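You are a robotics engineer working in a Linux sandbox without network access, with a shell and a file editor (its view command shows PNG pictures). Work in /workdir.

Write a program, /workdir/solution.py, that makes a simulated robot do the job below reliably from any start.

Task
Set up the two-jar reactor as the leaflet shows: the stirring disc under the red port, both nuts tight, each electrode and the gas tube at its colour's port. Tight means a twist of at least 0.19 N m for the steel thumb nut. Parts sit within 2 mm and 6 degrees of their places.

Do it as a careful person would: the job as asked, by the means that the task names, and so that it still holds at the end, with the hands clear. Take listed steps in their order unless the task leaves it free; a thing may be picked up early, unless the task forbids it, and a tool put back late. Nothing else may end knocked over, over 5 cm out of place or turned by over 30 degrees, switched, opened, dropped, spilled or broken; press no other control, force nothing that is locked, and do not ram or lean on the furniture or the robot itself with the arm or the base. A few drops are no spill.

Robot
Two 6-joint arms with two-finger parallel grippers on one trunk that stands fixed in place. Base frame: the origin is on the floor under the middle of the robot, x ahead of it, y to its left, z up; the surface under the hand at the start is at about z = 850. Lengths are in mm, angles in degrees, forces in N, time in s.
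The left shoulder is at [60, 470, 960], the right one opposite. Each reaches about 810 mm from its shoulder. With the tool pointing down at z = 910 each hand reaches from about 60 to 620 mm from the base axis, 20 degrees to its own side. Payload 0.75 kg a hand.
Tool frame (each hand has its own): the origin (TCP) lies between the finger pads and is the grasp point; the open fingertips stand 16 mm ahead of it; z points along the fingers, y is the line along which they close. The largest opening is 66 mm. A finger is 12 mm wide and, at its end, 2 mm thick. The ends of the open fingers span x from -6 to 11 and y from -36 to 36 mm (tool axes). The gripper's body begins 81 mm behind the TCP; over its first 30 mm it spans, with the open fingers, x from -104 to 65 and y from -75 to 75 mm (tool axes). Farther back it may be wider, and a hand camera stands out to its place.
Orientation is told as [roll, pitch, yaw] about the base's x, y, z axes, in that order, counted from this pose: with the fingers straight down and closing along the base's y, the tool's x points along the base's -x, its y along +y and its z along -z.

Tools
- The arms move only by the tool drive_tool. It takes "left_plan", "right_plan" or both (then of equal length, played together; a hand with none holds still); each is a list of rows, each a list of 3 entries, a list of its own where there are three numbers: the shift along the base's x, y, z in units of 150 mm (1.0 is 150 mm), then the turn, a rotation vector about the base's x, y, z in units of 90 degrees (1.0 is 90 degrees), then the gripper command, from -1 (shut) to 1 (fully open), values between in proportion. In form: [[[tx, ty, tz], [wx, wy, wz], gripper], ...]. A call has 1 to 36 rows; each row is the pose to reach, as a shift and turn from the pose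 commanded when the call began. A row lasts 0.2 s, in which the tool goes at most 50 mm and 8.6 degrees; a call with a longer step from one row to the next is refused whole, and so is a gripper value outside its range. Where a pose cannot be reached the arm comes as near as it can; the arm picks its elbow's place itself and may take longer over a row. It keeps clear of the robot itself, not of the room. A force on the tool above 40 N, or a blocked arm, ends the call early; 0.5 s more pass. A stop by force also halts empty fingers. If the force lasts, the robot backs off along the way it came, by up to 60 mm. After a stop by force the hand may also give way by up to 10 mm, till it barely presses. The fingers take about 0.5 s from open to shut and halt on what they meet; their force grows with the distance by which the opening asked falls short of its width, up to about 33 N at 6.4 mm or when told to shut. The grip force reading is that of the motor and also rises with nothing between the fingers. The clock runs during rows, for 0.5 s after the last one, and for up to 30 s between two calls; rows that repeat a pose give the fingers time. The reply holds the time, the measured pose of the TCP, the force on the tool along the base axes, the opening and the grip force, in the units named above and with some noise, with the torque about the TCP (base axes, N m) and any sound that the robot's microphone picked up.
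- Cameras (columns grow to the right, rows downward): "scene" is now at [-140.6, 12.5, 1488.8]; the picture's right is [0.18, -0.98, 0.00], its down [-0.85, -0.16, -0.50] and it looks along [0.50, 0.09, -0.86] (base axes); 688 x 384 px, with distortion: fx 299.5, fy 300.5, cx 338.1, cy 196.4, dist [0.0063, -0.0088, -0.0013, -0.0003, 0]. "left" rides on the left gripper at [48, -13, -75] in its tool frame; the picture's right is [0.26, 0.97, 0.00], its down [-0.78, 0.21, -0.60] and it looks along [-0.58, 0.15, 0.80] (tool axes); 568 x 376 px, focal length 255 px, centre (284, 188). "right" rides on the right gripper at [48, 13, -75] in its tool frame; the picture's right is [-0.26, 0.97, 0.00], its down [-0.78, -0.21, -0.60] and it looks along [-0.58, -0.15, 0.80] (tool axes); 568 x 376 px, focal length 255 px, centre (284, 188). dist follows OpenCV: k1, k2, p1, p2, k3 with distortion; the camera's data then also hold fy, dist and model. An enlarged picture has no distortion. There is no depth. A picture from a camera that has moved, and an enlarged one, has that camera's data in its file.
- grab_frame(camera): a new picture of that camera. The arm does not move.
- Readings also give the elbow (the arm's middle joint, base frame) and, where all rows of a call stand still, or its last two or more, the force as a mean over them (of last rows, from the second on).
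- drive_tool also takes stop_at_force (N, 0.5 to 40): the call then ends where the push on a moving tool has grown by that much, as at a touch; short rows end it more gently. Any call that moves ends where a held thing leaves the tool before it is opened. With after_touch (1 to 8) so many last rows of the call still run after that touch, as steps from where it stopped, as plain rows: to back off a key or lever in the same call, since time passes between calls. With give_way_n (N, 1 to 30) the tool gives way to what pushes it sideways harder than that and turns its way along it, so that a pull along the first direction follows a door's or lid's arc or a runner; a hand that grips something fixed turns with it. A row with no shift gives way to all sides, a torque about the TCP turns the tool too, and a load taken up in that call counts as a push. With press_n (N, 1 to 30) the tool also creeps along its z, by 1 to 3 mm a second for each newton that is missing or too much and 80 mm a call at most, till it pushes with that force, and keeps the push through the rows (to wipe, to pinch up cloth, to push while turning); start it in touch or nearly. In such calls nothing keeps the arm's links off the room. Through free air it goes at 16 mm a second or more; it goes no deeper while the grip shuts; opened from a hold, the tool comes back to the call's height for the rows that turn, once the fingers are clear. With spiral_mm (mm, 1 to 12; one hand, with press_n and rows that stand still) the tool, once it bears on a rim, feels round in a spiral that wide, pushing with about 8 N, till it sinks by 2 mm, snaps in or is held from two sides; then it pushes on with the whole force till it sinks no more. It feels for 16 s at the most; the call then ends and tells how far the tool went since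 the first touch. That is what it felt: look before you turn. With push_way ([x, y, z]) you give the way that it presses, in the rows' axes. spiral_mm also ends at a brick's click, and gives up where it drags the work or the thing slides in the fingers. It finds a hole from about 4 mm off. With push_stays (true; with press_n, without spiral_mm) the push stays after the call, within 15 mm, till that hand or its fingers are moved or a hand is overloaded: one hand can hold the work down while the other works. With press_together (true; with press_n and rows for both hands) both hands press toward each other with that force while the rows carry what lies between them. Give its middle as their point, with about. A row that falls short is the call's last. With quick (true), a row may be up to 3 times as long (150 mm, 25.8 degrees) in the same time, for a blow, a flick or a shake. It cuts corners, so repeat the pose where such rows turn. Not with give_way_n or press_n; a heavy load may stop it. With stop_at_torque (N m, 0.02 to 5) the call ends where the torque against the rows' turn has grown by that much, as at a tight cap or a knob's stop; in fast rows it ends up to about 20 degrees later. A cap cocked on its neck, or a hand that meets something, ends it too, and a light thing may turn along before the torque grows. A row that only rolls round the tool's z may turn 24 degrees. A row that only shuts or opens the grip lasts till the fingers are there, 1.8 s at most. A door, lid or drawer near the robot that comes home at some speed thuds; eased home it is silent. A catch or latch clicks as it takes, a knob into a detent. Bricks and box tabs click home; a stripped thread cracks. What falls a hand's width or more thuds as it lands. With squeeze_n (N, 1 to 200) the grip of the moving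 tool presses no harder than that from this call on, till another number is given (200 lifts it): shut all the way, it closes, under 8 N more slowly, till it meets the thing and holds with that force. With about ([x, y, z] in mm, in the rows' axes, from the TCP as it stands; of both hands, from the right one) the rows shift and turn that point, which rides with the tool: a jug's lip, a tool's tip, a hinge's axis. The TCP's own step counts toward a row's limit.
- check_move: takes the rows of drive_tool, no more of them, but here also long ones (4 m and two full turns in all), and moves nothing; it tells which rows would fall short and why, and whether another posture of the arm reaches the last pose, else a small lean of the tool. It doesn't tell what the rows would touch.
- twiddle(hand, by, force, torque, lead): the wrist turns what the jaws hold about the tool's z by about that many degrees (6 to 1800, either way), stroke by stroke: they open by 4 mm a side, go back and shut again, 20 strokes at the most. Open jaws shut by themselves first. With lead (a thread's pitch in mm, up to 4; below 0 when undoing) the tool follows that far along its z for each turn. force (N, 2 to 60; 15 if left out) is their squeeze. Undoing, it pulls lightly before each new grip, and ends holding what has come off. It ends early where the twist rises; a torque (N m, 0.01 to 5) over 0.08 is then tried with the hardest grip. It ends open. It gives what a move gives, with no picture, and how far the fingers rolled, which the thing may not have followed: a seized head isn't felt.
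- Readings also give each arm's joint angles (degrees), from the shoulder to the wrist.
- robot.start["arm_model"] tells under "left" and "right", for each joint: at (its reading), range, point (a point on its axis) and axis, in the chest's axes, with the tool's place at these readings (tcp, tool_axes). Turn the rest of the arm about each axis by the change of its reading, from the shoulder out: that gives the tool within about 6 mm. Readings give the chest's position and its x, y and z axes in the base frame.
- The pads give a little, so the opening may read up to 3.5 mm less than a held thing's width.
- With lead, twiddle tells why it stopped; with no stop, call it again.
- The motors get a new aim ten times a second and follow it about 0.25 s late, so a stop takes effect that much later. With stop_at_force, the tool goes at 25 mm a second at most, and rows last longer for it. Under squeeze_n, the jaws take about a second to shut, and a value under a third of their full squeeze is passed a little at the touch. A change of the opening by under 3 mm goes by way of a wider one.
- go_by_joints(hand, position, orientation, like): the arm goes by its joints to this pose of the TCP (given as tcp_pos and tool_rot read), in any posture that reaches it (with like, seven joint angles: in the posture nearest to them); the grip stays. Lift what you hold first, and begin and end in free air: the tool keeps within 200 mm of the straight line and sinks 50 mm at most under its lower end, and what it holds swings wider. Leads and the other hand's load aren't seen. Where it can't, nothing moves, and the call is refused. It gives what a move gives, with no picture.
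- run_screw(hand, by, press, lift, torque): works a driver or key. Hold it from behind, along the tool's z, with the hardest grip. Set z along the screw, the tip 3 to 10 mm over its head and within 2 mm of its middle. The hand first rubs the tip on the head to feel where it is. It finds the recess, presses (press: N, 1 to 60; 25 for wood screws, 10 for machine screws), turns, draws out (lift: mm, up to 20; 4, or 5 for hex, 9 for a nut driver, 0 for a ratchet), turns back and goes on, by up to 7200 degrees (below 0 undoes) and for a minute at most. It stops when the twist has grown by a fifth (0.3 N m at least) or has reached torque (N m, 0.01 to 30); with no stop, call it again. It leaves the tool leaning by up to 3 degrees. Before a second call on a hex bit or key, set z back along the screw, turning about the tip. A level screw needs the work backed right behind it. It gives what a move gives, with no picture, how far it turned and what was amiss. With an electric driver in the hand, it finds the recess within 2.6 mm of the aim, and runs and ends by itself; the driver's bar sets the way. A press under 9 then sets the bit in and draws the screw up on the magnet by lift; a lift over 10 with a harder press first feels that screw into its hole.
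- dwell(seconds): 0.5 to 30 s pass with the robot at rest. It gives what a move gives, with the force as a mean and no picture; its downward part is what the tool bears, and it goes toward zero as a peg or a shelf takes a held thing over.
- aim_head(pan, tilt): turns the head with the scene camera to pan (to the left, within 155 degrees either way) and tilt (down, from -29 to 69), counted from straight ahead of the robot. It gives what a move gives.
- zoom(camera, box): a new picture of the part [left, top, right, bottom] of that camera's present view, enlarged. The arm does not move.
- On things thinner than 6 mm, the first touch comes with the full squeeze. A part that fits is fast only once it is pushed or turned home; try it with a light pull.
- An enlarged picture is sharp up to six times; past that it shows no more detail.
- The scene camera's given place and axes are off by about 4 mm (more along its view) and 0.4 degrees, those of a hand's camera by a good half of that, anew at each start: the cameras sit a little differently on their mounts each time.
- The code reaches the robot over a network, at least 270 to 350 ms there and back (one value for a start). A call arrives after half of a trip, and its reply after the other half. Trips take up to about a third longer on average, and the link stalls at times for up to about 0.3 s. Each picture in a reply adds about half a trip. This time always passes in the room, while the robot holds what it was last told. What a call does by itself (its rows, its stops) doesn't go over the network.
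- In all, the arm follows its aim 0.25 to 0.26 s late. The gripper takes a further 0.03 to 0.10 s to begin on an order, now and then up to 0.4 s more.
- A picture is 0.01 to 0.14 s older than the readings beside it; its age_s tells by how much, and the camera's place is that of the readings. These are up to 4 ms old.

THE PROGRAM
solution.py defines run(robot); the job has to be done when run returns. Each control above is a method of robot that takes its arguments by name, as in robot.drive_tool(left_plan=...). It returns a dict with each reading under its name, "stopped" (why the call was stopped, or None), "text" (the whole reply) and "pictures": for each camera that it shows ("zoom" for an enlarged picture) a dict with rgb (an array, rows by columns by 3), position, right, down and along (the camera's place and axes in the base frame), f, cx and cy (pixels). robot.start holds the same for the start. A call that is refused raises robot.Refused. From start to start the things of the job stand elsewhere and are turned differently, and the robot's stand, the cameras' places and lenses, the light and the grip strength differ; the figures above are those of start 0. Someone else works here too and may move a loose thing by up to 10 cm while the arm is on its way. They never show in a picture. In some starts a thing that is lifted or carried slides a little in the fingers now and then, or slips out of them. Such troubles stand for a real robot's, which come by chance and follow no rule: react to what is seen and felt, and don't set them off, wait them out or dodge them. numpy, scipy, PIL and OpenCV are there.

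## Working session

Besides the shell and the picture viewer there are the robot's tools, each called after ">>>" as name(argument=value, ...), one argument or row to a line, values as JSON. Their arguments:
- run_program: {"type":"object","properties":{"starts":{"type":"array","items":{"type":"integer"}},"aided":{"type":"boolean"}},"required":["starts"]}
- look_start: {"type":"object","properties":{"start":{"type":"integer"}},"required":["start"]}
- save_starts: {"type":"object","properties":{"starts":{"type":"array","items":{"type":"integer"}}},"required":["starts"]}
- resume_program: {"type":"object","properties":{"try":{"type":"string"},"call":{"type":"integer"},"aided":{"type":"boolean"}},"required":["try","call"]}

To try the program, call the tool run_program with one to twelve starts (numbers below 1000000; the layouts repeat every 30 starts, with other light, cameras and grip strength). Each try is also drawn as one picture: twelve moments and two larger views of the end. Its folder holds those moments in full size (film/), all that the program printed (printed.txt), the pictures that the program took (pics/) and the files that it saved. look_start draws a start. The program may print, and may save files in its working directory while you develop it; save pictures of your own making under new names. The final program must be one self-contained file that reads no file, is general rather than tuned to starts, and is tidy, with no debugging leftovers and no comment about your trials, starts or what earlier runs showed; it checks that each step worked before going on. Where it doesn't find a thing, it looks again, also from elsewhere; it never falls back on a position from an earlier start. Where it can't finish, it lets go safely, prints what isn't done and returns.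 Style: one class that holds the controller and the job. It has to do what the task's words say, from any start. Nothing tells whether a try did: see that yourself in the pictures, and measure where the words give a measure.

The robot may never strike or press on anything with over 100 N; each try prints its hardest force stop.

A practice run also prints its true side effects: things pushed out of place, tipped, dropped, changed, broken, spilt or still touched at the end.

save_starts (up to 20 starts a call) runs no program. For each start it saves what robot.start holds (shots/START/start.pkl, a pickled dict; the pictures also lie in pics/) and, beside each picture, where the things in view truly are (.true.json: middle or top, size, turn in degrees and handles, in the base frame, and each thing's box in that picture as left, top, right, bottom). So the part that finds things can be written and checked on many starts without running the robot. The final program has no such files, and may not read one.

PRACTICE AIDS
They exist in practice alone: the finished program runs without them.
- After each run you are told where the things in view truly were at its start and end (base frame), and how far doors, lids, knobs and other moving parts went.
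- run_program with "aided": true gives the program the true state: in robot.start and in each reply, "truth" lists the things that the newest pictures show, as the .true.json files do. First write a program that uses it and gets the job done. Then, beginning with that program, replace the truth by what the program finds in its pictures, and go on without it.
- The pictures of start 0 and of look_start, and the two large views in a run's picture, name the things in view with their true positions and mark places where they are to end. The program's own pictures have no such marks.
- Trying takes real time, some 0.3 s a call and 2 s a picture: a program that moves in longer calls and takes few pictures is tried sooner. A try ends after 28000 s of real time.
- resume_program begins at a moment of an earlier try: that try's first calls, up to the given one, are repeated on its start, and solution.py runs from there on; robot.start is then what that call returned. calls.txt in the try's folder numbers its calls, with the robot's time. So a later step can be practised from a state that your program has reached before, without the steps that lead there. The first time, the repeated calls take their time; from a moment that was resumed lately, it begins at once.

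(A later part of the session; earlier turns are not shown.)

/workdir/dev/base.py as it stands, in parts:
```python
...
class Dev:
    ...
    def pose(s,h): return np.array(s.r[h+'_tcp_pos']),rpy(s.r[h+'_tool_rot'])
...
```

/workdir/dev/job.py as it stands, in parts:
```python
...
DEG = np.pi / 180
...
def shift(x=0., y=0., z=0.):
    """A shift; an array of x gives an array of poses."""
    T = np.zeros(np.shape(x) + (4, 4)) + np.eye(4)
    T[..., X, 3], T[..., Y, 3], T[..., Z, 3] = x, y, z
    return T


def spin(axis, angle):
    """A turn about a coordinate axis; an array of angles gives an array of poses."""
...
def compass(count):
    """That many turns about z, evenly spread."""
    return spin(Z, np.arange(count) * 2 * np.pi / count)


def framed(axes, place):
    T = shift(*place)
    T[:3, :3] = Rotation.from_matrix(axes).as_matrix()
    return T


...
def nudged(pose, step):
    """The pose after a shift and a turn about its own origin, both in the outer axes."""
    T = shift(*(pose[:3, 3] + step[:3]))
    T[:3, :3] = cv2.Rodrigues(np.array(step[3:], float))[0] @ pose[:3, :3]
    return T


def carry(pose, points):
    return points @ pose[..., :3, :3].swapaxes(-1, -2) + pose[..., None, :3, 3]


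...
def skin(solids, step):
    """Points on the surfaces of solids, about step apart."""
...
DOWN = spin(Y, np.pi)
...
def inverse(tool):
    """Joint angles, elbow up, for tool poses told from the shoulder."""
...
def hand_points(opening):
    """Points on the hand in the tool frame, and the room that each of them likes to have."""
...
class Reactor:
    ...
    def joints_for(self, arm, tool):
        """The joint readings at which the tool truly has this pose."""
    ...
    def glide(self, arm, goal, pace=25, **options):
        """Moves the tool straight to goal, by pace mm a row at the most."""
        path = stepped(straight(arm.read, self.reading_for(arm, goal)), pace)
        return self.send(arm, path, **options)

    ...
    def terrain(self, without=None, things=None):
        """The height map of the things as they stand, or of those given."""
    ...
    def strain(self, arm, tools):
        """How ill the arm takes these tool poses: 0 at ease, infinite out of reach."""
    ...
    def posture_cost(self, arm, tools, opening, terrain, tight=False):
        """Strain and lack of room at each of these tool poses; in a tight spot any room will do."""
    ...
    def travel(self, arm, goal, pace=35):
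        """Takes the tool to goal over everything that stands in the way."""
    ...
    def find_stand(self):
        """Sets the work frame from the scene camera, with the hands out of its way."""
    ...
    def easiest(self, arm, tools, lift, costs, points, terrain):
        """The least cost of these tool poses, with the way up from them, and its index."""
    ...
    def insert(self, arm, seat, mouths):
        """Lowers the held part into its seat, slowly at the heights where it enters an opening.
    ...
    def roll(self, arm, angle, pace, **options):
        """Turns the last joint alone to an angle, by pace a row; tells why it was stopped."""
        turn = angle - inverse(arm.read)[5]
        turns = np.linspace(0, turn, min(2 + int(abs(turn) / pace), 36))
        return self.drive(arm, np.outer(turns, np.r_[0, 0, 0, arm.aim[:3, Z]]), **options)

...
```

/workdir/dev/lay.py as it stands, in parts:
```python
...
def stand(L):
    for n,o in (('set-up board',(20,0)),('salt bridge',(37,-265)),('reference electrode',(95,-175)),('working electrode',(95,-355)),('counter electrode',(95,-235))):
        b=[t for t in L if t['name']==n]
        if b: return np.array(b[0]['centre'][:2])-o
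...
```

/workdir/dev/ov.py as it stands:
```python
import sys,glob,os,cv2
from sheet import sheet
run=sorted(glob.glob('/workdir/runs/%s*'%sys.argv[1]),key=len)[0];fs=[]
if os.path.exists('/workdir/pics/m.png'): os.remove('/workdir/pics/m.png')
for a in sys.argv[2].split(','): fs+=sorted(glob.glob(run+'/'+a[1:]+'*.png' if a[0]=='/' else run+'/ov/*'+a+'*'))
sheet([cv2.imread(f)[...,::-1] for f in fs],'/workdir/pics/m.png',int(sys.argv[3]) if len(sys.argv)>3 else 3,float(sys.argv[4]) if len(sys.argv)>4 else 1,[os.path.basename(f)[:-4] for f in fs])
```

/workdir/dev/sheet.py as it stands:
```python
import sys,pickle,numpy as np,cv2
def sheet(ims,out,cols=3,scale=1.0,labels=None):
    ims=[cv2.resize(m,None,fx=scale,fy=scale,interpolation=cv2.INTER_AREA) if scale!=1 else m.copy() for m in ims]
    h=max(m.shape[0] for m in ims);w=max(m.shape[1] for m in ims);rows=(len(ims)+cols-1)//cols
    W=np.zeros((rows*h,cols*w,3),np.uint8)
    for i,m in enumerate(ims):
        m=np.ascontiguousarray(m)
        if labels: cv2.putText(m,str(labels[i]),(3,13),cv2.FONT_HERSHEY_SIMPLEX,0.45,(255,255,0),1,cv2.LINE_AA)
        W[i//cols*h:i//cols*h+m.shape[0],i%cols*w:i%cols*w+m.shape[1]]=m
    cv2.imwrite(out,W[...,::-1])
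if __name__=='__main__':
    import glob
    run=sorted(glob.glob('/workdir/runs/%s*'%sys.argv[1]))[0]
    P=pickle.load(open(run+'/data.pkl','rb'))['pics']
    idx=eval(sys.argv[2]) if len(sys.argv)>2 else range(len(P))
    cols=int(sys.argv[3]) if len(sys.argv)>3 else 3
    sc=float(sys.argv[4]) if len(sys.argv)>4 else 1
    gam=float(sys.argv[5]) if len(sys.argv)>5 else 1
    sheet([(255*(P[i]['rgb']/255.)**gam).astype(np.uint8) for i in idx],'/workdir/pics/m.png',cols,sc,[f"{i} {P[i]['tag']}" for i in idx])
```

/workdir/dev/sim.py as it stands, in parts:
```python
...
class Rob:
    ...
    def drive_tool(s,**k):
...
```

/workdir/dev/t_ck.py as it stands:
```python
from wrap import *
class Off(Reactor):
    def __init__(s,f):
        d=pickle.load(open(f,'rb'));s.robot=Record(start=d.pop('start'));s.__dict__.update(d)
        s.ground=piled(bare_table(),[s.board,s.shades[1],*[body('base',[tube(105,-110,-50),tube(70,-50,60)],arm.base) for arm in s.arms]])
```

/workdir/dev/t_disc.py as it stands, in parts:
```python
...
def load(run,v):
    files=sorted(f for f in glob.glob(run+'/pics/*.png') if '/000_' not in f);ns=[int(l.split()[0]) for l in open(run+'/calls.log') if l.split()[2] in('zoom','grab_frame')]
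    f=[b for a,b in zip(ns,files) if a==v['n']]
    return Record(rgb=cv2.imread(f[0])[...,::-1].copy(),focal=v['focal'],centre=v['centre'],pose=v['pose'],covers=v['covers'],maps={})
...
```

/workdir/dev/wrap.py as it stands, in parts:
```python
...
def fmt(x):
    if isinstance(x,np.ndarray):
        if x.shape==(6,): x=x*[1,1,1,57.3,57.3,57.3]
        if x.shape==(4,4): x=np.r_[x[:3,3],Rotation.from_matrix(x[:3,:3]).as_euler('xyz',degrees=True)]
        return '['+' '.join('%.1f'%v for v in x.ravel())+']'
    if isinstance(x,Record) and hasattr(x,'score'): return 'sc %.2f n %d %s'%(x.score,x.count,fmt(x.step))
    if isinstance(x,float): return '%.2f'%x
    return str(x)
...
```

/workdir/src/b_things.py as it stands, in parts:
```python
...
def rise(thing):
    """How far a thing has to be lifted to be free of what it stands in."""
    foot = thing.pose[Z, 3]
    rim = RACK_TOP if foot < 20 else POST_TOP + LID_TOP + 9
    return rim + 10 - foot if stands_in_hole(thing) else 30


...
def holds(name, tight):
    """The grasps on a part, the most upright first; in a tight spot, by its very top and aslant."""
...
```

```bash
cd /workdir/runs; python3 - <<'E'
import glob,re,numpy as np
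G=[];B=[];N=[];C=[]
for f in sorted(glob.glob('029_start*/log.txt')):
    for l in open(f):
        w=l.replace('[',' ').replace(']',' ').split()
        if w[2]=='see_'+'x': pass
        if w[2].startswith('see_'): last=int(w[0])
        if w[2]=='grip': G.append([*map(float,w[3:6]),int(w[0])-last])
        if w[2]=='back': b=[*map(float,w[3:6])];nb=int(w[0])
        if w[2]=='gripped' and b: B.append(b+[*map(float,w[3:6]),int(w[0])-nb-1]);b=None
G=np.array(G);B=np.array(B);np.set_printoptions(precision=1,suppress=True,linewidth=200)
print('picks',len(G),'z pct',np.percentile(G[:,2],[0,5,25,50,75,95,100]),'xy',np.percentile(np.hypot(G[:,0],G[:,1]),[50,90,100]),'calls',np.bincount(G[:,3].astype(int)))
print('back z',np.percentile(B[:,2],[0,5,25,50,75,95,100]),'xy',np.percentile(np.hypot(B[:,0],B[:,1]),[50,90,100]))
print('nut z',np.percentile(B[:,5],[0,5,25,50,75,95,100]),'xy',np.percentile(np.hypot(B[:,3],B[:,4]),[50,90,100]),'calls',np.bincount(B[:,6].astype(int)))
E
grep -n -B12 -A3 "stopped on its way" 029_start3/log.txt | cut -c1-190; grep -v "None |" 029_start3/calls.log | grep -v torque | cut -c1-400
```

```text
picks 170 z pct [-4.3 -1.6 -0.8 -0.4  0.1  1.8  4.8] xy [0.7 1.5 3.5] calls [ 0  0  0  1 82 28 11 11  7 22  4  3  1]
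back z [-3.9  0.4  6.9  8.5  9.7 11.6 13.6] xy [2.3 3.8 7.1]
nut z [-4.4 -2.  -0.9 -0.2  0.6  2.5  5.1] xy [1.1 2.5 4.5] calls [ 0 23 34 33 24 52]
357-626 1219s down [0.3 -1.1 0.5 -1.0 -0.4 0.3] 4.19 [1.6 -3.9 8.6]
358-631 1225s look l sc 0.82 n 755 [-0.1 -0.3 0.0 0.0 0.0 0.0]
359-632 1225s host sc 0.88 n 482 [0.3 -0.4 0.3 0.0 0.0 -0.3]
360-632 1225s sits_bushing sc 0.76 n 83 [-0.4 0.7 -0.4 -0.8 -0.7 0.0]
361-632 1225s truth [('bushing', '[-84.0 261.0 9.0]', 0), ('bushing', '[13.0 59.0 102.0]', 0), ('bushing', '[150.0 -214.0 3.0]', 0)]
362-632 1225s checkpoint
363-632 1225s plan bushing left 10 0.46 [-82.8 261.0 -0.0 -0.1 -0.0 0.0] [-14.0 59.0 93.0 0.0 0.0 -45.0] 0
364-634 1233s look l sc 0.96 n 107 [-0.1 0.1 -0.0 0.0 0.0 0.0]
365-635 1233s see_bushing sc 0.81 n 92 [-0.6 0.5 -0.1 -0.0 -0.2 0.0] True [-83.4 261.5 -0.1 -0.1 -0.2 0.0] 0.50
366-638 1239s see_bushing sc 0.73 n 92 [0.1 -0.0 -0.0 0.0 -0.1 0.0] True [-83.3 261.4 -0.1 -0.1 -0.3 0.0] 0.50
367-647 1251s grip [0.6 -1.1 0.9 -0.3 0.0 0.3] 14.70
368-648 1253s checkpoint
369:649 1258s trouble the left arm was stopped on its way
370-649 1258s truth [('jar', '[-1.0 -52.0 49.0]', 0), ('collar', '[0.0 -52.0 84.0]', 0), ('jar', '[-1.0 52.0 49.0]', 0), ('collar', '[-1.0 51.0 84.0]', 0), ('disc', '[-1.0 52.0 23.0]', 0), (
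371-654 1264s look l sc 0.83 n 692 [-0.1 -0.4 0.2 -0.0 0.0 -0.0]
372-655 1264s host sc 0.78 n 820 [0.4 -0.4 0.3 0.0 0.1 -0.3]
181 393.4 drive_tool {'left_plan': 2, 'press_n': 4, 'spiral_mm': 3, 'push_way': [0.012936616889575384, 0.0008049696751485507, -0.9999159944549718]} stopped in row 2 (left hand): it sank and bears again, or is held from two sides; the commanded pose is now the measured one | left joints allow a turn about the tool's z of: [170.0, -180.0] / the left tool went since the first touch: [-1.9, 3.7, -6.2]
649 1257.6 drive_tool {'left_plan': 20} stopped in row 17 (left hand): the held thing left the tool; the commanded pose is now the measured one | left joints allow a turn about the tool's z of: [200.0, -150.0] / heard: thud / stopped in row 17 (left hand): the held thing left the tool; the commanded pose is now the measured one
```

```bash
cd /workdir/runs; grep -A16 "plan disc" 029_start7/log.txt | cut -c1-170; for s in 2 3 10 13 5 6 7 8 16 19; do echo $s $(grep " over " 029_start$s/log.txt | cut -d' ' -f3-) $(grep -m1 -o "'disc', '[^)]*" <(grep -A9 " over " 029_start$s/log.txt | grep truth)); done; echo; grep -B22 -A3 "lid does not" 029_start19/log.txt | cut -c1-150; cd ../dev; python3 ov.py 029_start7 sits_disc 3 .8
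```

```text
162 331s plan disc left 0 0.00 [52.4 398.4 -0.1 0.0 0.0 -0.0] [0.0 52.0 18.0 0.0 0.0 0.0] 0
164 341s look l sc 1.00 n 29 [0.0 -0.2 -0.0 -0.0 0.0 -0.0]
165 341s see_disc sc 0.95 n 58 [1.5 2.9 0.3 -0.0 -0.0 0.0] True [53.9 401.3 -5.7 -0.0 -0.0 0.0] 0.90
168 346s see_disc sc 0.91 n 58 [-0.0 -1.0 0.1 0.0 0.0 0.0] True [53.8 400.3 -5.9 0.0 0.0 0.0] 0.90
172 353s grip [0.0 -0.7 0.0 -0.1 -0.0 -0.3] 18.10
173 355s checkpoint
175 361s held sc 0.82 n 33 [-0.1 0.1 0.4 0.0 -0.0 -0.0] sc 0.89 n 34 [-0.3 0.0 0.8 -0.0 -0.0 -0.0]
176 361s look l sc 0.67 n 612 [-0.1 -0.4 0.2 -0.0 0.0 0.0]
177 361s host sc 0.66 n 970 [0.1 -0.1 0.2 0.0 0.0 -0.0]
183 375s over [-0.3 0.1 43.0 0.3 0.3 0.0] [-0.2 0.5 0.8] 22.11
188 383s look l sc 0.69 n 730 [-0.1 -0.3 0.2 -0.0 0.0 -0.0]
189 383s host sc 0.59 n 827 [0.0 0.2 0.2 0.0 -0.0 0.0]
189 383s sits_disc sc 0.37 n 56 [-3.4 6.8 0.0 0.0 -0.0 -0.0]
191 389s look l sc 0.68 n 896 [0.0 -0.0 0.0 0.0 -0.0 0.0]
192 389s host sc 0.66 n 1011 [-0.0 0.4 0.2 -0.0 -0.0 -0.0]
192 389s sits_disc sc 0.48 n 58 [-6.3 12.9 -0.0 -0.0 -0.0 -0.0]
192 389s truth [('disc', '[-3.0 58.0 28.0]', 90)]
2 over [-0.1 0.3 47.1 0.4 -0.0 0.1] [1.0 -0.3 0.4] 17.50 'disc', '[1.0 52.0 23.0]', 0
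3 over [-0.3 -0.2 45.6 0.0 0.1 -0.2] [0.0 -1.0 1.5] 20.00 'disc', '[0.0 53.0 23.0]', 0
10 over [-0.7 -0.3 44.8 0.0 0.3 0.0] [0.0 -0.3 -2.3] 19.85 'disc', '[-2.0 54.0 23.0]', 0
13 over [-0.4 -0.4 44.1 0.1 0.3 -0.0] [-2.2 3.0 -0.6] 20.92 'disc', '[-1.0 51.0 23.0]', 0
5 over [0.1 -1.1 46.2 -0.2 -0.0 0.0] [-2.5 3.3 -0.8] 20.26 'disc', '[0.0 50.0 23.0]', 0
6 over [-0.3 -0.0 42.6 0.1 0.0 0.0] [0.1 -0.9 0.8] 23.33 'disc', '[0.0 52.0 23.0]', 0
7 over [-0.3 0.1 43.0 0.3 0.3 0.0] [-0.2 0.5 0.8] 22.11 'disc', '[-3.0 58.0 28.0]', 90
8 over [-0.1 0.3 43.1 0.1 -0.0 0.0] [0.2 0.3 -2.2] 22.46 'disc', '[0.0 51.0 23.0]', 0
16 over [-0.3 -0.1 42.9 0.0 -0.2 0.2] [0.2 -0.1 0.6] 22.49 'disc', '[-1.0 52.0 23.0]', 0
19 over [0.2 0.7 44.0 0.4 -0.1 0.3] [-0.9 1.1 0.7] 21.42 'disc', '[0.0 52.0 23.0]', 0

298 593s down [-0.5 0.1 29.7 0.0 0.1 0.1] 3.30 [-1.9 -3.5 -3.5]
299 594s down [0.7 0.1 29.8 0.1 -0.0 -0.0] 5.68 [-1.2 -1.8 -3.3]
300 595s down [1.5 0.3 26.1 0.2 -0.0 -0.2] 0 [1.4 2.3 -1.1]
301 596s down [0.8 0.5 25.3 0.3 0.1 -0.3] 1.43 [0.9 2.6 -0.7]
302 597s down [1.1 -0.7 21.6 0.3 0.5 -0.2] 0 [1.3 2.3 5.8]
303 598s down [1.0 -0.8 21.6 0.4 0.4 -0.2] 2.21 [1.8 1.2 5.4]
304 599s down [1.0 -0.8 21.5 0.6 0.3 -0.2] 4.34 [1.9 0.9 5.2]
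305 600s down [1.1 -0.7 21.4 0.8 0.1 -0.2] 6.46 [1.1 1.5 8.2]
308 604s stall 21.42
309 604s held sc 0.92 n 284 [0.1 0.8 -1.1 -0.8 0.0 0.0] sc 0.93 n 284 [0.1 0.8 -1.1 -0.8 -0.0 0.0]
310 606s down [0.7 0.4 26.6 -0.8 0.2 0.1] 0 [-0.5 0.7 -1.4]
311 607s down [0.5 -0.3 23.4 -1.0 0.3 -0.0] 0 [0.4 1.0 -0.8]
312 608s down [0.7 -0.2 20.9 -1.0 0.3 -0.1] 0 [0.3 0.9 -1.4]
313 610s down [0.7 -0.2 16.0 -1.1 0.3 -0.2] 0 [1.0 2.0 -1.5]
314 611s down [0.4 -0.4 4.1 -1.1 0.1 -0.3] 0 [0.0 1.9 -1.4]
315 613s down [0.6 -0.2 0.1 -0.9 0.2 -0.1] 0 [0.2 0.2 4.4]
316 614s down [0.7 -0.1 0.1 -0.7 0.1 -0.1] 2.13 [0.0 -1.6 5.0]
317 615s down [0.7 -0.1 0.2 -0.7 0.1 -0.1] 4.43 [0.7 -2.0 5.0]
322 622s look r sc 0.85 n 301 [0.1 -0.3 -0.2 -0.1 -0.0 -0.0]
323 622s host sc 0.39 n 64 [0.0 0.0 0.0 0.0 0.0 -0.0]
323 622s host sc 0.51 n 84 [-1.8 -3.1 -0.0 -0.0 -0.0 0.2]
323 622s sits_lid sc 0.96 n 302 [1.9 3.6 1.3 -0.2 0.2 -0.3]
323 622s trouble the lid does not sit right
323 622s truth [('jar', '[1.0 -52.0 49.0]', 0), ('collar', '[1.0 51.0 84.0]', 0), ('jar', '[0.0 52.0 49.0]', 0), ('collar', '[1.0 -52.0 84.0]', 0), ('
323 622s plan lid left 0 1.33 [0.7 -0.3 93.4 -0.2 0.2 -0.0] [0.0 0.0 92.0 0.0 0.0 0.0] 0
326 638s look l sc 0.73 n 564 [0.1 0.2 0.1 -0.0 -0.0 -0.0]
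```

View /workdir/pics/m.png

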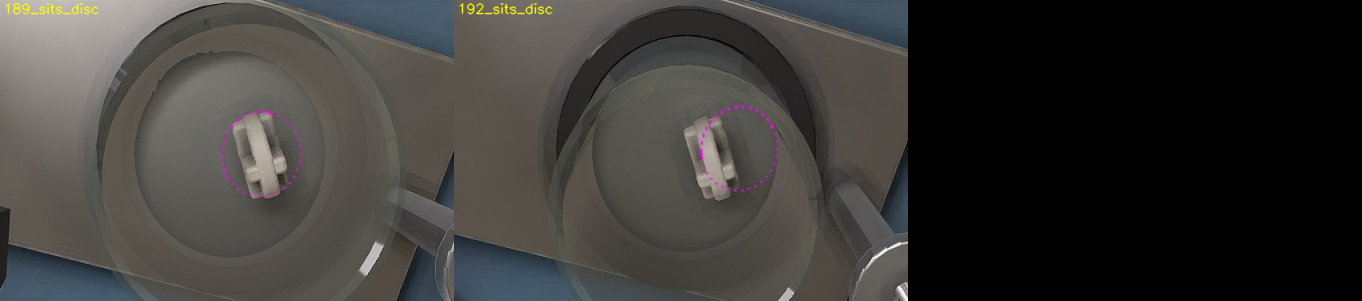

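```bash
cd /workdir/dev; cat > ../solution.py <<'E'
import numpy as np
def run(robot):
    def show(tag):
        r=robot.zoom(camera='left',box=[200,60,440,220])
        T=r['truth'];T=T.get('things',T) if isinstance(T,dict) else T
        print(tag,r['left_grip_width'],r['left_gripper_force'],[(t['centre'],t['tilt'],t['yaw']) for t in T if t['name']=='stirring disc'])
    show('before')
    robot.drive_tool(left_plan=[[[0,0,0],[0,0,0],2*22.5/66-1]]*2)
    show('after')
    robot.drive_tool(left_plan=[[[0,0,.1],[0,0,0],2*22.5/66-1],[[0,0,.2],[0,0,0],2*22.5/66-1]])
    show('up')
E
sed -n 180,187p ../runs/029_start7/calls.log | cut -c1-200
```

```text
180 370.8 drive_tool {'left_plan': 1} None | left joints allow a turn about the tool's z of: [220.0, -120.0]
181 372.0 drive_tool {'left_plan': 1} None | left joints allow a turn about the tool's z of: [230.0, -120.0]
182 373.9 drive_tool {'left_plan': 5} None | left joints allow a turn about the tool's z of: [220.0, -120.0]
183 375.1 drive_tool {'left_plan': 1} None | left joints allow a turn about the tool's z of: [230.0, -120.0]
184 376.5 drive_tool {'left_plan': 2} None | left joints allow a turn about the tool's z of: [230.0, -120.0]
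185 378.6 drive_tool {'left_plan': 6} None | left joints allow a turn about the tool's z of: [230.0, -120.0]
186 380.4 drive_tool {'left_plan': 3} None | left joints allow a turn about the tool's z of: [220.0, -120.0]
187 382.8 drive_tool {'left_plan': 3} None | left joints allow a turn about the tool's z of: [220.0, -120.0]
```

>>> resume_program(
  try="029_start7",
  call=183,
  aided=true,
)

```text
start 7: the program crashed; ended at 367 s after 1 calls; force stops 0; side effects: tc stirrer is still touched; picture: runs/030_start7/film.png
truly, at the start (base frame, mm): cell jar middle [221.0, 399.0, 891.0], turned 99.0 degrees; sealing collar middle [229.0, 507.0, 862.0], turned 49.0 degrees; cell jar middle [355.0, 290.0, 891.0], turned -90.0 degrees; sealing collar middle [306.0, 397.0, 863.0], turned -152.0 degrees; stirring disc middle [338.0, 511.0, 855.0], turned -166.0 degrees; cell lid middle [243.0, -155.0, 861.0], turned -90.0 degrees; bushing middle [204.0, 311.0, 865.0], turned 76.0 degrees; bushing middle [220.0, 110.0, 865.0], turned 145.0 degrees; bushing middle [351.0, 96.0, 865.0], turned 137.0 degrees; working electrode middle [380.0, -245.0, 912.0], turned -90.0 degrees; reference electrode middle [380.0, -65.0, 912.0], turned -90.0 degrees; counter electrode middle [380.0, -125.0, 912.0], turned -90.0 degrees; gas tube middle [380.0, -185.0, 915.0], turned -90.0 degrees; salt bridge middle [322.0, -155.0, 930.0], turned -90.0 degrees; steel thumb nut middle [380.0, 215.0, 862.0], turned -90.0 degrees; steel thumb nut middle [365.0, 7.0, 862.0], turned 44.0 degrees
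truly, at the end (base frame, mm): cell jar middle [285.0, 161.0, 905.0], turned -167.0 degrees; sealing collar middle [229.0, 506.0, 862.0], turned 49.0 degrees; cell jar middle [284.0, 57.0, 905.0], turned -44.0 degrees; sealing collar middle [306.0, 397.0, 863.0], turned -152.0 degrees; stirring disc middle [285.0, 161.0, 922.0], turned -166.0 degrees; cell lid middle [222.0, -156.0, 861.0], turned -91.0 degrees; bushing middle [204.0, 311.0, 865.0], turned 76.0 degrees; bushing middle [220.0, 110.0, 865.0], turned 145.0 degrees; bushing middle [351.0, 96.0, 865.0], turned 137.0 degrees; working electrode middle [380.0, -245.0, 912.0], turned -90.0 degrees; reference electrode middle [380.0, -65.0, 912.0], turned -90.0 degrees; counter electrode middle [380.0, -125.0, 912.0], turned -90.0 degrees; gas tube middle [380.0, -185.0, 915.0], turned -90.0 degrees; salt bridge middle [322.0, -155.0, 930.0], turned -90.0 degrees; steel thumb nut middle [380.0, 215.0, 862.0], turned -90.0 degrees; steel thumb nut middle [223.0, 290.0, 862.0], turned -46.0 degrees
Traceback (most recent call last):
  File "solution.py", line 7, in run
    show('before')
    ~~~~^^^^^^^^^^
  File "solution.py", line 6, in show
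    print(tag,r['left_grip_width'],r['left_gripper_force'],[(t['centre'],t['tilt'],t['yaw']) for t in T if t['name']=='stirring disc'])
              ~^^^^^^^^^^^^^^^^^^^
KeyError: 'left_grip_width'
```

```bash
cd /workdir/dev; sed -i "s/print(tag,r\['left_grip_width'\],r\['left_gripper_force'\],/print(tag,/" ../solution.py
```

```text
(no output)
```

>>> resume_program(
  try="029_start7",
  call=183,
  aided=true,
)

```text
start 7: the program ran to its end; ended at 371 s after 5 calls; force stops 0; side effects: none; picture: runs/031_start7/film.png
truly, at the start (base frame, mm): cell jar middle [221.0, 399.0, 891.0], turned 99.0 degrees; sealing collar middle [229.0, 507.0, 862.0], turned 49.0 degrees; cell jar middle [355.0, 290.0, 891.0], turned -90.0 degrees; sealing collar middle [306.0, 397.0, 863.0], turned -152.0 degrees; stirring disc middle [338.0, 511.0, 855.0], turned -166.0 degrees; cell lid middle [243.0, -155.0, 861.0], turned -90.0 degrees; bushing middle [204.0, 311.0, 865.0], turned 76.0 degrees; bushing middle [220.0, 110.0, 865.0], turned 145.0 degrees; bushing middle [351.0, 96.0, 865.0], turned 137.0 degrees; working electrode middle [380.0, -245.0, 912.0], turned -90.0 degrees; reference electrode middle [380.0, -65.0, 912.0], turned -90.0 degrees; counter electrode middle [380.0, -125.0, 912.0], turned -90.0 degrees; gas tube middle [380.0, -185.0, 915.0], turned -90.0 degrees; salt bridge middle [322.0, -155.0, 930.0], turned -90.0 degrees; steel thumb nut middle [380.0, 215.0, 862.0], turned -90.0 degrees; steel thumb nut middle [365.0, 7.0, 862.0], turned 44.0 degrees
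truly, at the end (base frame, mm): cell jar middle [285.0, 162.0, 905.0], turned -167.0 degrees; sealing collar middle [229.0, 506.0, 862.0], turned 49.0 degrees; cell jar middle [284.0, 57.0, 905.0], turned -44.0 degrees; sealing collar middle [306.0, 397.0, 863.0], turned -152.0 degrees; stirring disc middle [285.0, 161.0, 879.0], turned -166.0 degrees; cell lid middle [222.0, -156.0, 861.0], turned -91.0 degrees; bushing middle [204.0, 311.0, 865.0], turned 76.0 degrees; bushing middle [220.0, 110.0, 865.0], turned 145.0 degrees; bushing middle [351.0, 96.0, 865.0], turned 137.0 degrees; working electrode middle [380.0, -245.0, 912.0], turned -90.0 degrees; reference electrode middle [380.0, -65.0, 912.0], turned -90.0 degrees; counter electrode middle [380.0, -125.0, 912.0], turned -90.0 degrees; gas tube middle [380.0, -185.0, 915.0], turned -90.0 degrees; salt bridge middle [322.0, -155.0, 930.0], turned -90.0 degrees; steel thumb nut middle [380.0, 215.0, 862.0], turned -90.0 degrees; steel thumb nut middle [223.0, 290.0, 862.0], turned -46.0 degrees
before [([285.0, 161.0, 922.0], 0, -166.0)]
after [([285.0, 161.0, 879.0], 0, -166.0)]
up [([285.0, 161.0, 879.0], 0, -166.0)]
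```

```bash
cd /workdir/dev; grep -h "sits_disc" ../runs/029_start*/log.txt | cut -d' ' -f5 | xargs; grep "plan " ../runs/029_start16/log.txt | cut -d' ' -f4-7 | xargs; ls ../runs/029_start16/ck* | sort -V | tail -1; cat > t_d.py <<'E'
from t_ck import *
import glob
s=Off(sorted(glob.glob('/workdir/runs/029_start16/ck*.pkl'),key=lambda f:int(f.split('ck')[-1][:-4]))[-1])
if s.todo[0].name!='blue': s.todo.pop(0)
print(fmt(s.stand.pose),[(b.name,fmt(b.pose[:3,3])) for b in s.loose+s.placed[-4:]])
thing=[b for b in s.loose if b.name=='blue'][0];step=s.todo[0];terrain=s.terrain(without=thing)
for hold in sorted(holds('blue',False),key=lambda h:h.tilt):
    out=[]
    picks=thing.pose@compass(24)@hold.pose;places=s.stand.pose@step.seat@compass(24)@hold.pose
    points=np.r_[hand_points(26)[0],carry(inv(hold.pose),skin(thing.solids,8))]
    for arm in s.arms:
        a=s.posture_cost(arm,picks,26,terrain);a2=a+s.strain(arm,shift(z=rise(thing))@picks)/2
        b=s.posture_cost(arm,places,22,terrain);b2=b+s.strain(arm,shift(z=84)@places)
        out.append('%s pick %.0f %.0f %.0f place %.0f %.0f %.0f'%(arm.name,a.min(),a2.min(),s.easiest(arm,picks,shift(z=rise(thing)),a2,points,terrain)[0],b.min(),b2.min(),s.easiest(arm,places,shift(z=84),b2,points,terrain)[0]))
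    if hold.tilt%10==0: print(hold.tilt,*out,sep=' | ')
E
python3 t_d.py
```

```text
0.76 0.63 0.77 0.73 0.85 0.63 0.81 0.69 0.37 0.48 0.76
nut left -30 6.10 bushing right 35 50.37 jar left 0 0.02 jar left 5 0.23 jar left 0 0.00 disc left 0 0.00 collar left -5 0.11 collar left 0 0.00 lid right 40 14.03 nut left -5 0.11 nut left 15 1.14 bushing left 0 0.00 bushing left 10 0.44 bushing left 5 0.49 green left -60 17.34 red right -60 20.97 yellow right 30 6.41
../runs/029_start16/ck947.pkl
[-0.7 -0.5 0.0 0.0 0.0 -2.7] [('blue', '[94.6 -293.4 6.9]'), ('bridge', '[36.9 -265.4 14.9]'), ('bushing', '[-17.4 -58.8 93.0]'), ('green', '[16.1 57.8 39.0]'), ('red', '[-11.9 59.1 39.0]'), ('yellow', '[-17.4 -58.8 39.0]')]
-70 | left pick inf inf inf place inf inf inf | right pick inf inf inf place inf inf inf
-60 | left pick inf inf inf place 10 30 30 | right pick 0 0 0 place inf inf inf
-50 | left pick inf inf inf place 8 9 9 | right pick 0 0 0 place inf inf inf
-40 | left pick inf inf inf place 8 38 38 | right pick 0 0 0 place inf inf inf
-30 | left pick inf inf inf place 2 2 2 | right pick 0 0 0 place 27 inf inf
-20 | left pick inf inf inf place 1 3 3 | right pick 0 0 0 place inf inf inf
-10 | left pick inf inf inf place 0 20 20 | right pick 0 0 0 place inf inf inf
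0 | left pick inf inf inf place 5 inf inf | right pick 0 1 1 place inf inf inf
10 | left pick inf inf inf place 0 23 23 | right pick 0 0 0 place inf inf inf
20 | left pick inf inf inf place 1 4 4 | right pick 0 0 0 place inf inf inf
30 | left pick inf inf inf place 2 2 2 | right pick 0 0 0 place inf inf inf
40 | left pick inf inf inf place 8 16 16 | right pick 0 0 0 place 23 inf inf
50 | left pick inf inf inf place 8 36 36 | right pick 0 0 0 place inf inf inf
60 | left pick inf inf inf place 23 23 23 | right pick 0 1 1 place inf inf inf
70 | left pick inf inf inf place inf inf inf | right pick 13 22 22 place inf inf inf
```

```bash
cd /workdir/dev; python3 -c "
import pickle
db=pickle.load(open('db.pkl','rb'));print([tuple(map(int,db[i][0][:2])) for i in range(20)])"
cat > x_lag.py <<'E'
from wrap import *
class XL(Dev):
    def drive(s,arm,steps,**o):
        a=inverse(arm.read);c=inverse(nudged(arm.read,steps[-1]))-a;r=super().drive(arm,steps,**o)
        s.rec.append((s.tag,arm.name,a,c,inverse(arm.read)-a,len(steps),arm.lag.copy()));return r
    def trial(s):
        s.rec=[];s.tag='x';s.find_stand();dice=np.random.default_rng(int(os.getcwd().split('start')[1]))
        for arm in s.arms:
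            for k,(x,y,tilt) in enumerate(((0,98,0),(-50,250,0),(20,40,25))):
                s.tag='x';spot=np.array([x,y*arm.side]);out=np.arctan2(*(spot-arm.base[:2,3])[::-1])
                for t in range(tilt,60,5):
                    tool=shift(*spot,185)@spin(Z,out)@spin(Y,-t*DEG)@DOWN
                    if s.joints_for(arm,tool)[2]>36*DEG: break
                s.travel(arm,tool);s.tag='%d'%k
                for n in range(26):
                    if n%9==8: s.roll(arm,140*DEG*(1 if n<10 else -1),23*DEG);tool=shift(*tool[:3,3])@framed(s.tool(arm)[:3,:3],(0,0,0));continue
                    if n%3==0: goal=shift(*dice.normal(size=3)*[2,2,5])@tool
                    s.glide(arm,goal,12,eager=10 if n%3==0 else .7)
        pickle.dump(s.rec,open('lag.pkl','wb'))
E
cat > ../solution.py <<'E'
import sys
sys.path.insert(0,'/workdir/dev')
from x_lag import *
def run(robot):
    XL(robot).trial()
E
```

```text
[(285, 10), (435, 60), (385, 10), (385, -40), (385, 10), (385, 10), (285, 10), (285, 110), (285, 60), (335, 60), (435, 60), (285, 10), (335, 110), (435, 10), (285, 10), (435, -40), (385, 110), (285, 160), (335, 60), (285, 60)]
```

>>> run_program(
  starts=[10,13,8,2],
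  aided=true,
)

```text
start 10: the program ran to its end; ended at 250 s after 172 calls; force stops 0; side effects: none; picture: runs/032_start10/film.png
truly, at the start (base frame, mm): cell jar middle [407.0, 240.0, 891.0], turned -90.0 degrees; sealing collar middle [391.0, 438.0, 863.0], turned -178.0 degrees; cell jar middle [505.0, 240.0, 891.0], turned -90.0 degrees; sealing collar middle [477.0, 460.0, 862.0], turned 5.0 degrees; stirring disc middle [446.0, 336.0, 861.0], turned 149.0 degrees; cell lid middle [401.0, -263.0, 861.0], turned 101.0 degrees; bushing middle [529.0, 348.0, 865.0], turned -33.0 degrees; working electrode middle [530.0, -295.0, 912.0], turned -90.0 degrees; reference electrode middle [530.0, -115.0, 912.0], turned -90.0 degrees; counter electrode middle [530.0, -175.0, 912.0], turned -90.0 degrees; gas tube middle [530.0, -235.0, 915.0], turned -90.0 degrees; salt bridge middle [472.0, -205.0, 930.0], turned -90.0 degrees; steel thumb nut middle [530.0, 165.0, 862.0], turned -90.0 degrees; steel thumb nut middle [530.0, -45.0, 862.0], turned -90.0 degrees; jar stand middle [435.0, 60.0, 913.0], turned -90.0 degrees; notebook middle [480.0, -645.0, 856.0], turned -94.0 degrees
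truly, at the end (base frame, mm): cell jar middle [407.0, 240.0, 891.0], turned -90.0 degrees; sealing collar middle [391.0, 438.0, 863.0], turned -178.0 degrees; cell jar middle [505.0, 240.0, 891.0], turned -90.0 degrees; sealing collar middle [477.0, 460.0, 862.0], turned 5.0 degrees; stirring disc middle [446.0, 336.0, 861.0], turned 149.0 degrees; cell lid middle [401.0, -263.0, 861.0], turned 101.0 degrees; bushing middle [529.0, 348.0, 865.0], turned -33.0 degrees; bushing middle [589.0, -118.0, 859.0], turned -81.0 degrees; working electrode middle [530.0, -295.0, 912.0], turned -90.0 degrees; reference electrode middle [530.0, -115.0, 912.0], turned -90.0 degrees; counter electrode middle [530.0, -175.0, 912.0], turned -90.0 degrees; gas tube middle [530.0, -235.0, 915.0], turned -90.0 degrees; salt bridge middle [472.0, -205.0, 930.0], turned -90.0 degrees; steel thumb nut middle [530.0, 165.0, 862.0], turned -90.0 degrees; steel thumb nut middle [530.0, -45.0, 862.0], turned -90.0 degrees; set-up board middle [455.0, 60.0, 891.0], turned -90.0 degrees

start 13: the program ran to its end; ended at 250 s after 172 calls; force stops 0; side effects: none; picture: runs/032_start13/film.png
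truly, at the start (base frame, mm): cell jar middle [407.0, 190.0, 891.0], turned -90.0 degrees; sealing collar middle [449.0, 304.0, 863.0], turned -91.0 degrees; cell jar middle [492.0, 195.0, 891.0], turned 100.0 degrees; sealing collar middle [377.0, 387.0, 863.0], turned -51.0 degrees; cell lid middle [373.0, -244.0, 861.0], turned -88.0 degrees; bushing middle [547.0, 174.0, 865.0], turned -1.0 degrees; bushing middle [352.0, 222.0, 865.0], turned 48.0 degrees; bushing middle [370.0, -50.0, 865.0], turned -140.0 degrees; working electrode middle [530.0, -345.0, 912.0], turned -90.0 degrees; reference electrode middle [530.0, -165.0, 912.0], turned -90.0 degrees; counter electrode middle [530.0, -225.0, 912.0], turned -90.0 degrees; gas tube middle [530.0, -285.0, 915.0], turned -90.0 degrees; salt bridge middle [472.0, -255.0, 930.0], turned -90.0 degrees; steel thumb nut middle [507.0, 17.0, 862.0], turned -87.0 degrees; notebook middle [480.0, -695.0, 856.0], turned -94.0 degrees; jar stand middle [435.0, 10.0, 913.0], turned -90.0 degrees
truly, at the end (base frame, mm): cell jar middle [407.0, 190.0, 891.0], turned -90.0 degrees; sealing collar middle [449.0, 304.0, 863.0], turned -91.0 degrees; cell jar middle [492.0, 195.0, 891.0], turned 100.0 degrees; sealing collar middle [377.0, 387.0, 863.0], turned -51.0 degrees; stirring disc middle [455.0, 362.0, 861.0], turned -90.0 degrees; cell lid middle [373.0, -244.0, 861.0], turned -88.0 degrees; bushing middle [547.0, 174.0, 865.0], turned -1.0 degrees; bushing middle [352.0, 222.0, 865.0], turned 48.0 degrees; bushing middle [370.0, -50.0, 865.0], turned -140.0 degrees; working electrode middle [530.0, -345.0, 912.0], turned -90.0 degrees; reference electrode middle [530.0, -165.0, 912.0], turned -90.0 degrees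; counter electrode middle [530.0, -225.0, 912.0], turned -90.0 degrees; gas tube middle [530.0, -285.0, 915.0], turned -90.0 degrees; salt bridge middle [472.0, -255.0, 930.0], turned -90.0 degrees; steel thumb nut middle [507.0, 17.0, 862.0], turned -87.0 degrees; steel thumb nut middle [511.0, -114.0, 862.0], turned 106.0 degrees

start 8: the program ran to its end; ended at 247 s after 172 calls; force stops 0; side effects: none; picture: runs/032_start8/film.png
truly, at the start (base frame, mm): cell jar middle [257.0, 240.0, 891.0], turned -90.0 degrees; sealing collar middle [266.0, 507.0, 857.0], turned -48.0 degrees; cell jar middle [355.0, 240.0, 891.0], turned -90.0 degrees; sealing collar middle [417.0, 419.0, 863.0], turned -98.0 degrees; stirring disc middle [323.0, 420.0, 861.0], turned -173.0 degrees; cell lid middle [243.0, -205.0, 861.0], turned -90.0 degrees; bushing middle [346.0, 107.0, 865.0], turned 179.0 degrees; bushing middle [450.0, -174.0, 859.0], turned 11.0 degrees; working electrode middle [380.0, -295.0, 912.0], turned -90.0 degrees; reference electrode middle [380.0, -115.0, 912.0], turned -90.0 degrees; counter electrode middle [380.0, -175.0, 912.0], turned -90.0 degrees; gas tube middle [380.0, -235.0, 915.0], turned -90.0 degrees; salt bridge middle [322.0, -205.0, 930.0], turned -90.0 degrees; steel thumb nut middle [380.0, 165.0, 862.0], turned -90.0 degrees; steel thumb nut middle [359.0, 50.0, 862.0], turned -168.0 degrees; set-up board middle [305.0, 60.0, 891.0], turned -90.0 degrees
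truly, at the end (base frame, mm): cell jar middle [257.0, 240.0, 891.0], turned -90.0 degrees; sealing collar middle [266.0, 507.0, 857.0], turned -48.0 degrees; cell jar middle [355.0, 240.0, 891.0], turned -90.0 degrees; sealing collar middle [417.0, 419.0, 863.0], turned -98.0 degrees; stirring disc middle [323.0, 420.0, 861.0], turned -173.0 degrees; cell lid middle [243.0, -205.0, 861.0], turned -90.0 degrees; bushing middle [346.0, 107.0, 865.0], turned 179.0 degrees; working electrode middle [380.0, -295.0, 912.0], turned -90.0 degrees; reference electrode middle [380.0, -115.0, 912.0], turned -90.0 degrees; counter electrode middle [380.0, -175.0, 912.0], turned -90.0 degrees; gas tube middle [380.0, -235.0, 915.0], turned -90.0 degrees; salt bridge middle [322.0, -205.0, 930.0], turned -90.0 degrees; steel thumb nut middle [380.0, 165.0, 862.0], turned -90.0 degrees; steel thumb nut middle [359.0, 50.0, 862.0], turned -168.0 degrees; set-up board middle [305.0, 60.0, 891.0], turned -90.0 degrees; jar stand middle [285.0, 60.0, 913.0], turned -90.0 degrees

start 2: the program ran to its end; ended at 252 s after 172 calls; force stops 0; side effects: none; picture: runs/032_start2/film.png
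truly, at the start (base frame, mm): cell jar middle [357.0, 190.0, 891.0], turned -90.0 degrees; sealing collar middle [339.0, 317.0, 863.0], turned 94.0 degrees; cell jar middle [455.0, 190.0, 891.0], turned -90.0 degrees; sealing collar middle [431.0, 302.0, 863.0], turned -114.0 degrees; stirring disc middle [383.0, 408.0, 858.0], turned 29.0 degrees; cell lid middle [369.0, -293.0, 861.0], turned 91.0 degrees; bushing middle [454.0, -19.0, 864.0], turned -96.0 degrees; bushing middle [309.0, 107.0, 865.0], turned 59.0 degrees; working electrode middle [480.0, -345.0, 912.0], turned -90.0 degrees; reference electrode middle [480.0, -165.0, 912.0], turned -90.0 degrees; counter electrode middle [480.0, -225.0, 912.0], turned -90.0 degrees; gas tube middle [480.0, -285.0, 915.0], turned -90.0 degrees; salt bridge middle [422.0, -255.0, 930.0], turned -90.0 degrees; steel thumb nut middle [480.0, 115.0, 862.0], turned -90.0 degrees; jar stand middle [385.0, 10.0, 913.0], turned -90.0 degrees; set-up board middle [405.0, 10.0, 891.0], turned -90.0 degrees
truly, at the end (base frame, mm): cell jar middle [357.0, 190.0, 891.0], turned -90.0 degrees; sealing collar middle [339.0, 317.0, 863.0], turned 94.0 degrees; cell jar middle [455.0, 190.0, 891.0], turned -90.0 degrees; sealing collar middle [431.0, 302.0, 863.0], turned -114.0 degrees; stirring disc middle [383.0, 408.0, 858.0], turned 29.0 degrees; cell lid middle [369.0, -293.0, 861.0], turned 91.0 degrees; bushing middle [454.0, -19.0, 864.0], turned -96.0 degrees; bushing middle [309.0, 107.0, 865.0], turned 59.0 degrees; working electrode middle [480.0, -345.0, 912.0], turned -90.0 degrees; reference electrode middle [480.0, -165.0, 912.0], turned -90.0 degrees; counter electrode middle [480.0, -225.0, 912.0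], turned -90.0 degrees; gas tube middle [480.0, -285.0, 915.0], turned -90.0 degrees; salt bridge middle [422.0, -255.0, 930.0], turned -90.0 degrees; steel thumb nut middle [480.0, 115.0, 862.0], turned -90.0 degrees; steel thumb nut middle [458.0, -88.0, 862.0], turned 178.0 degrees; jar stand middle [385.0, 10.0, 913.0], turned -90.0 degrees
```

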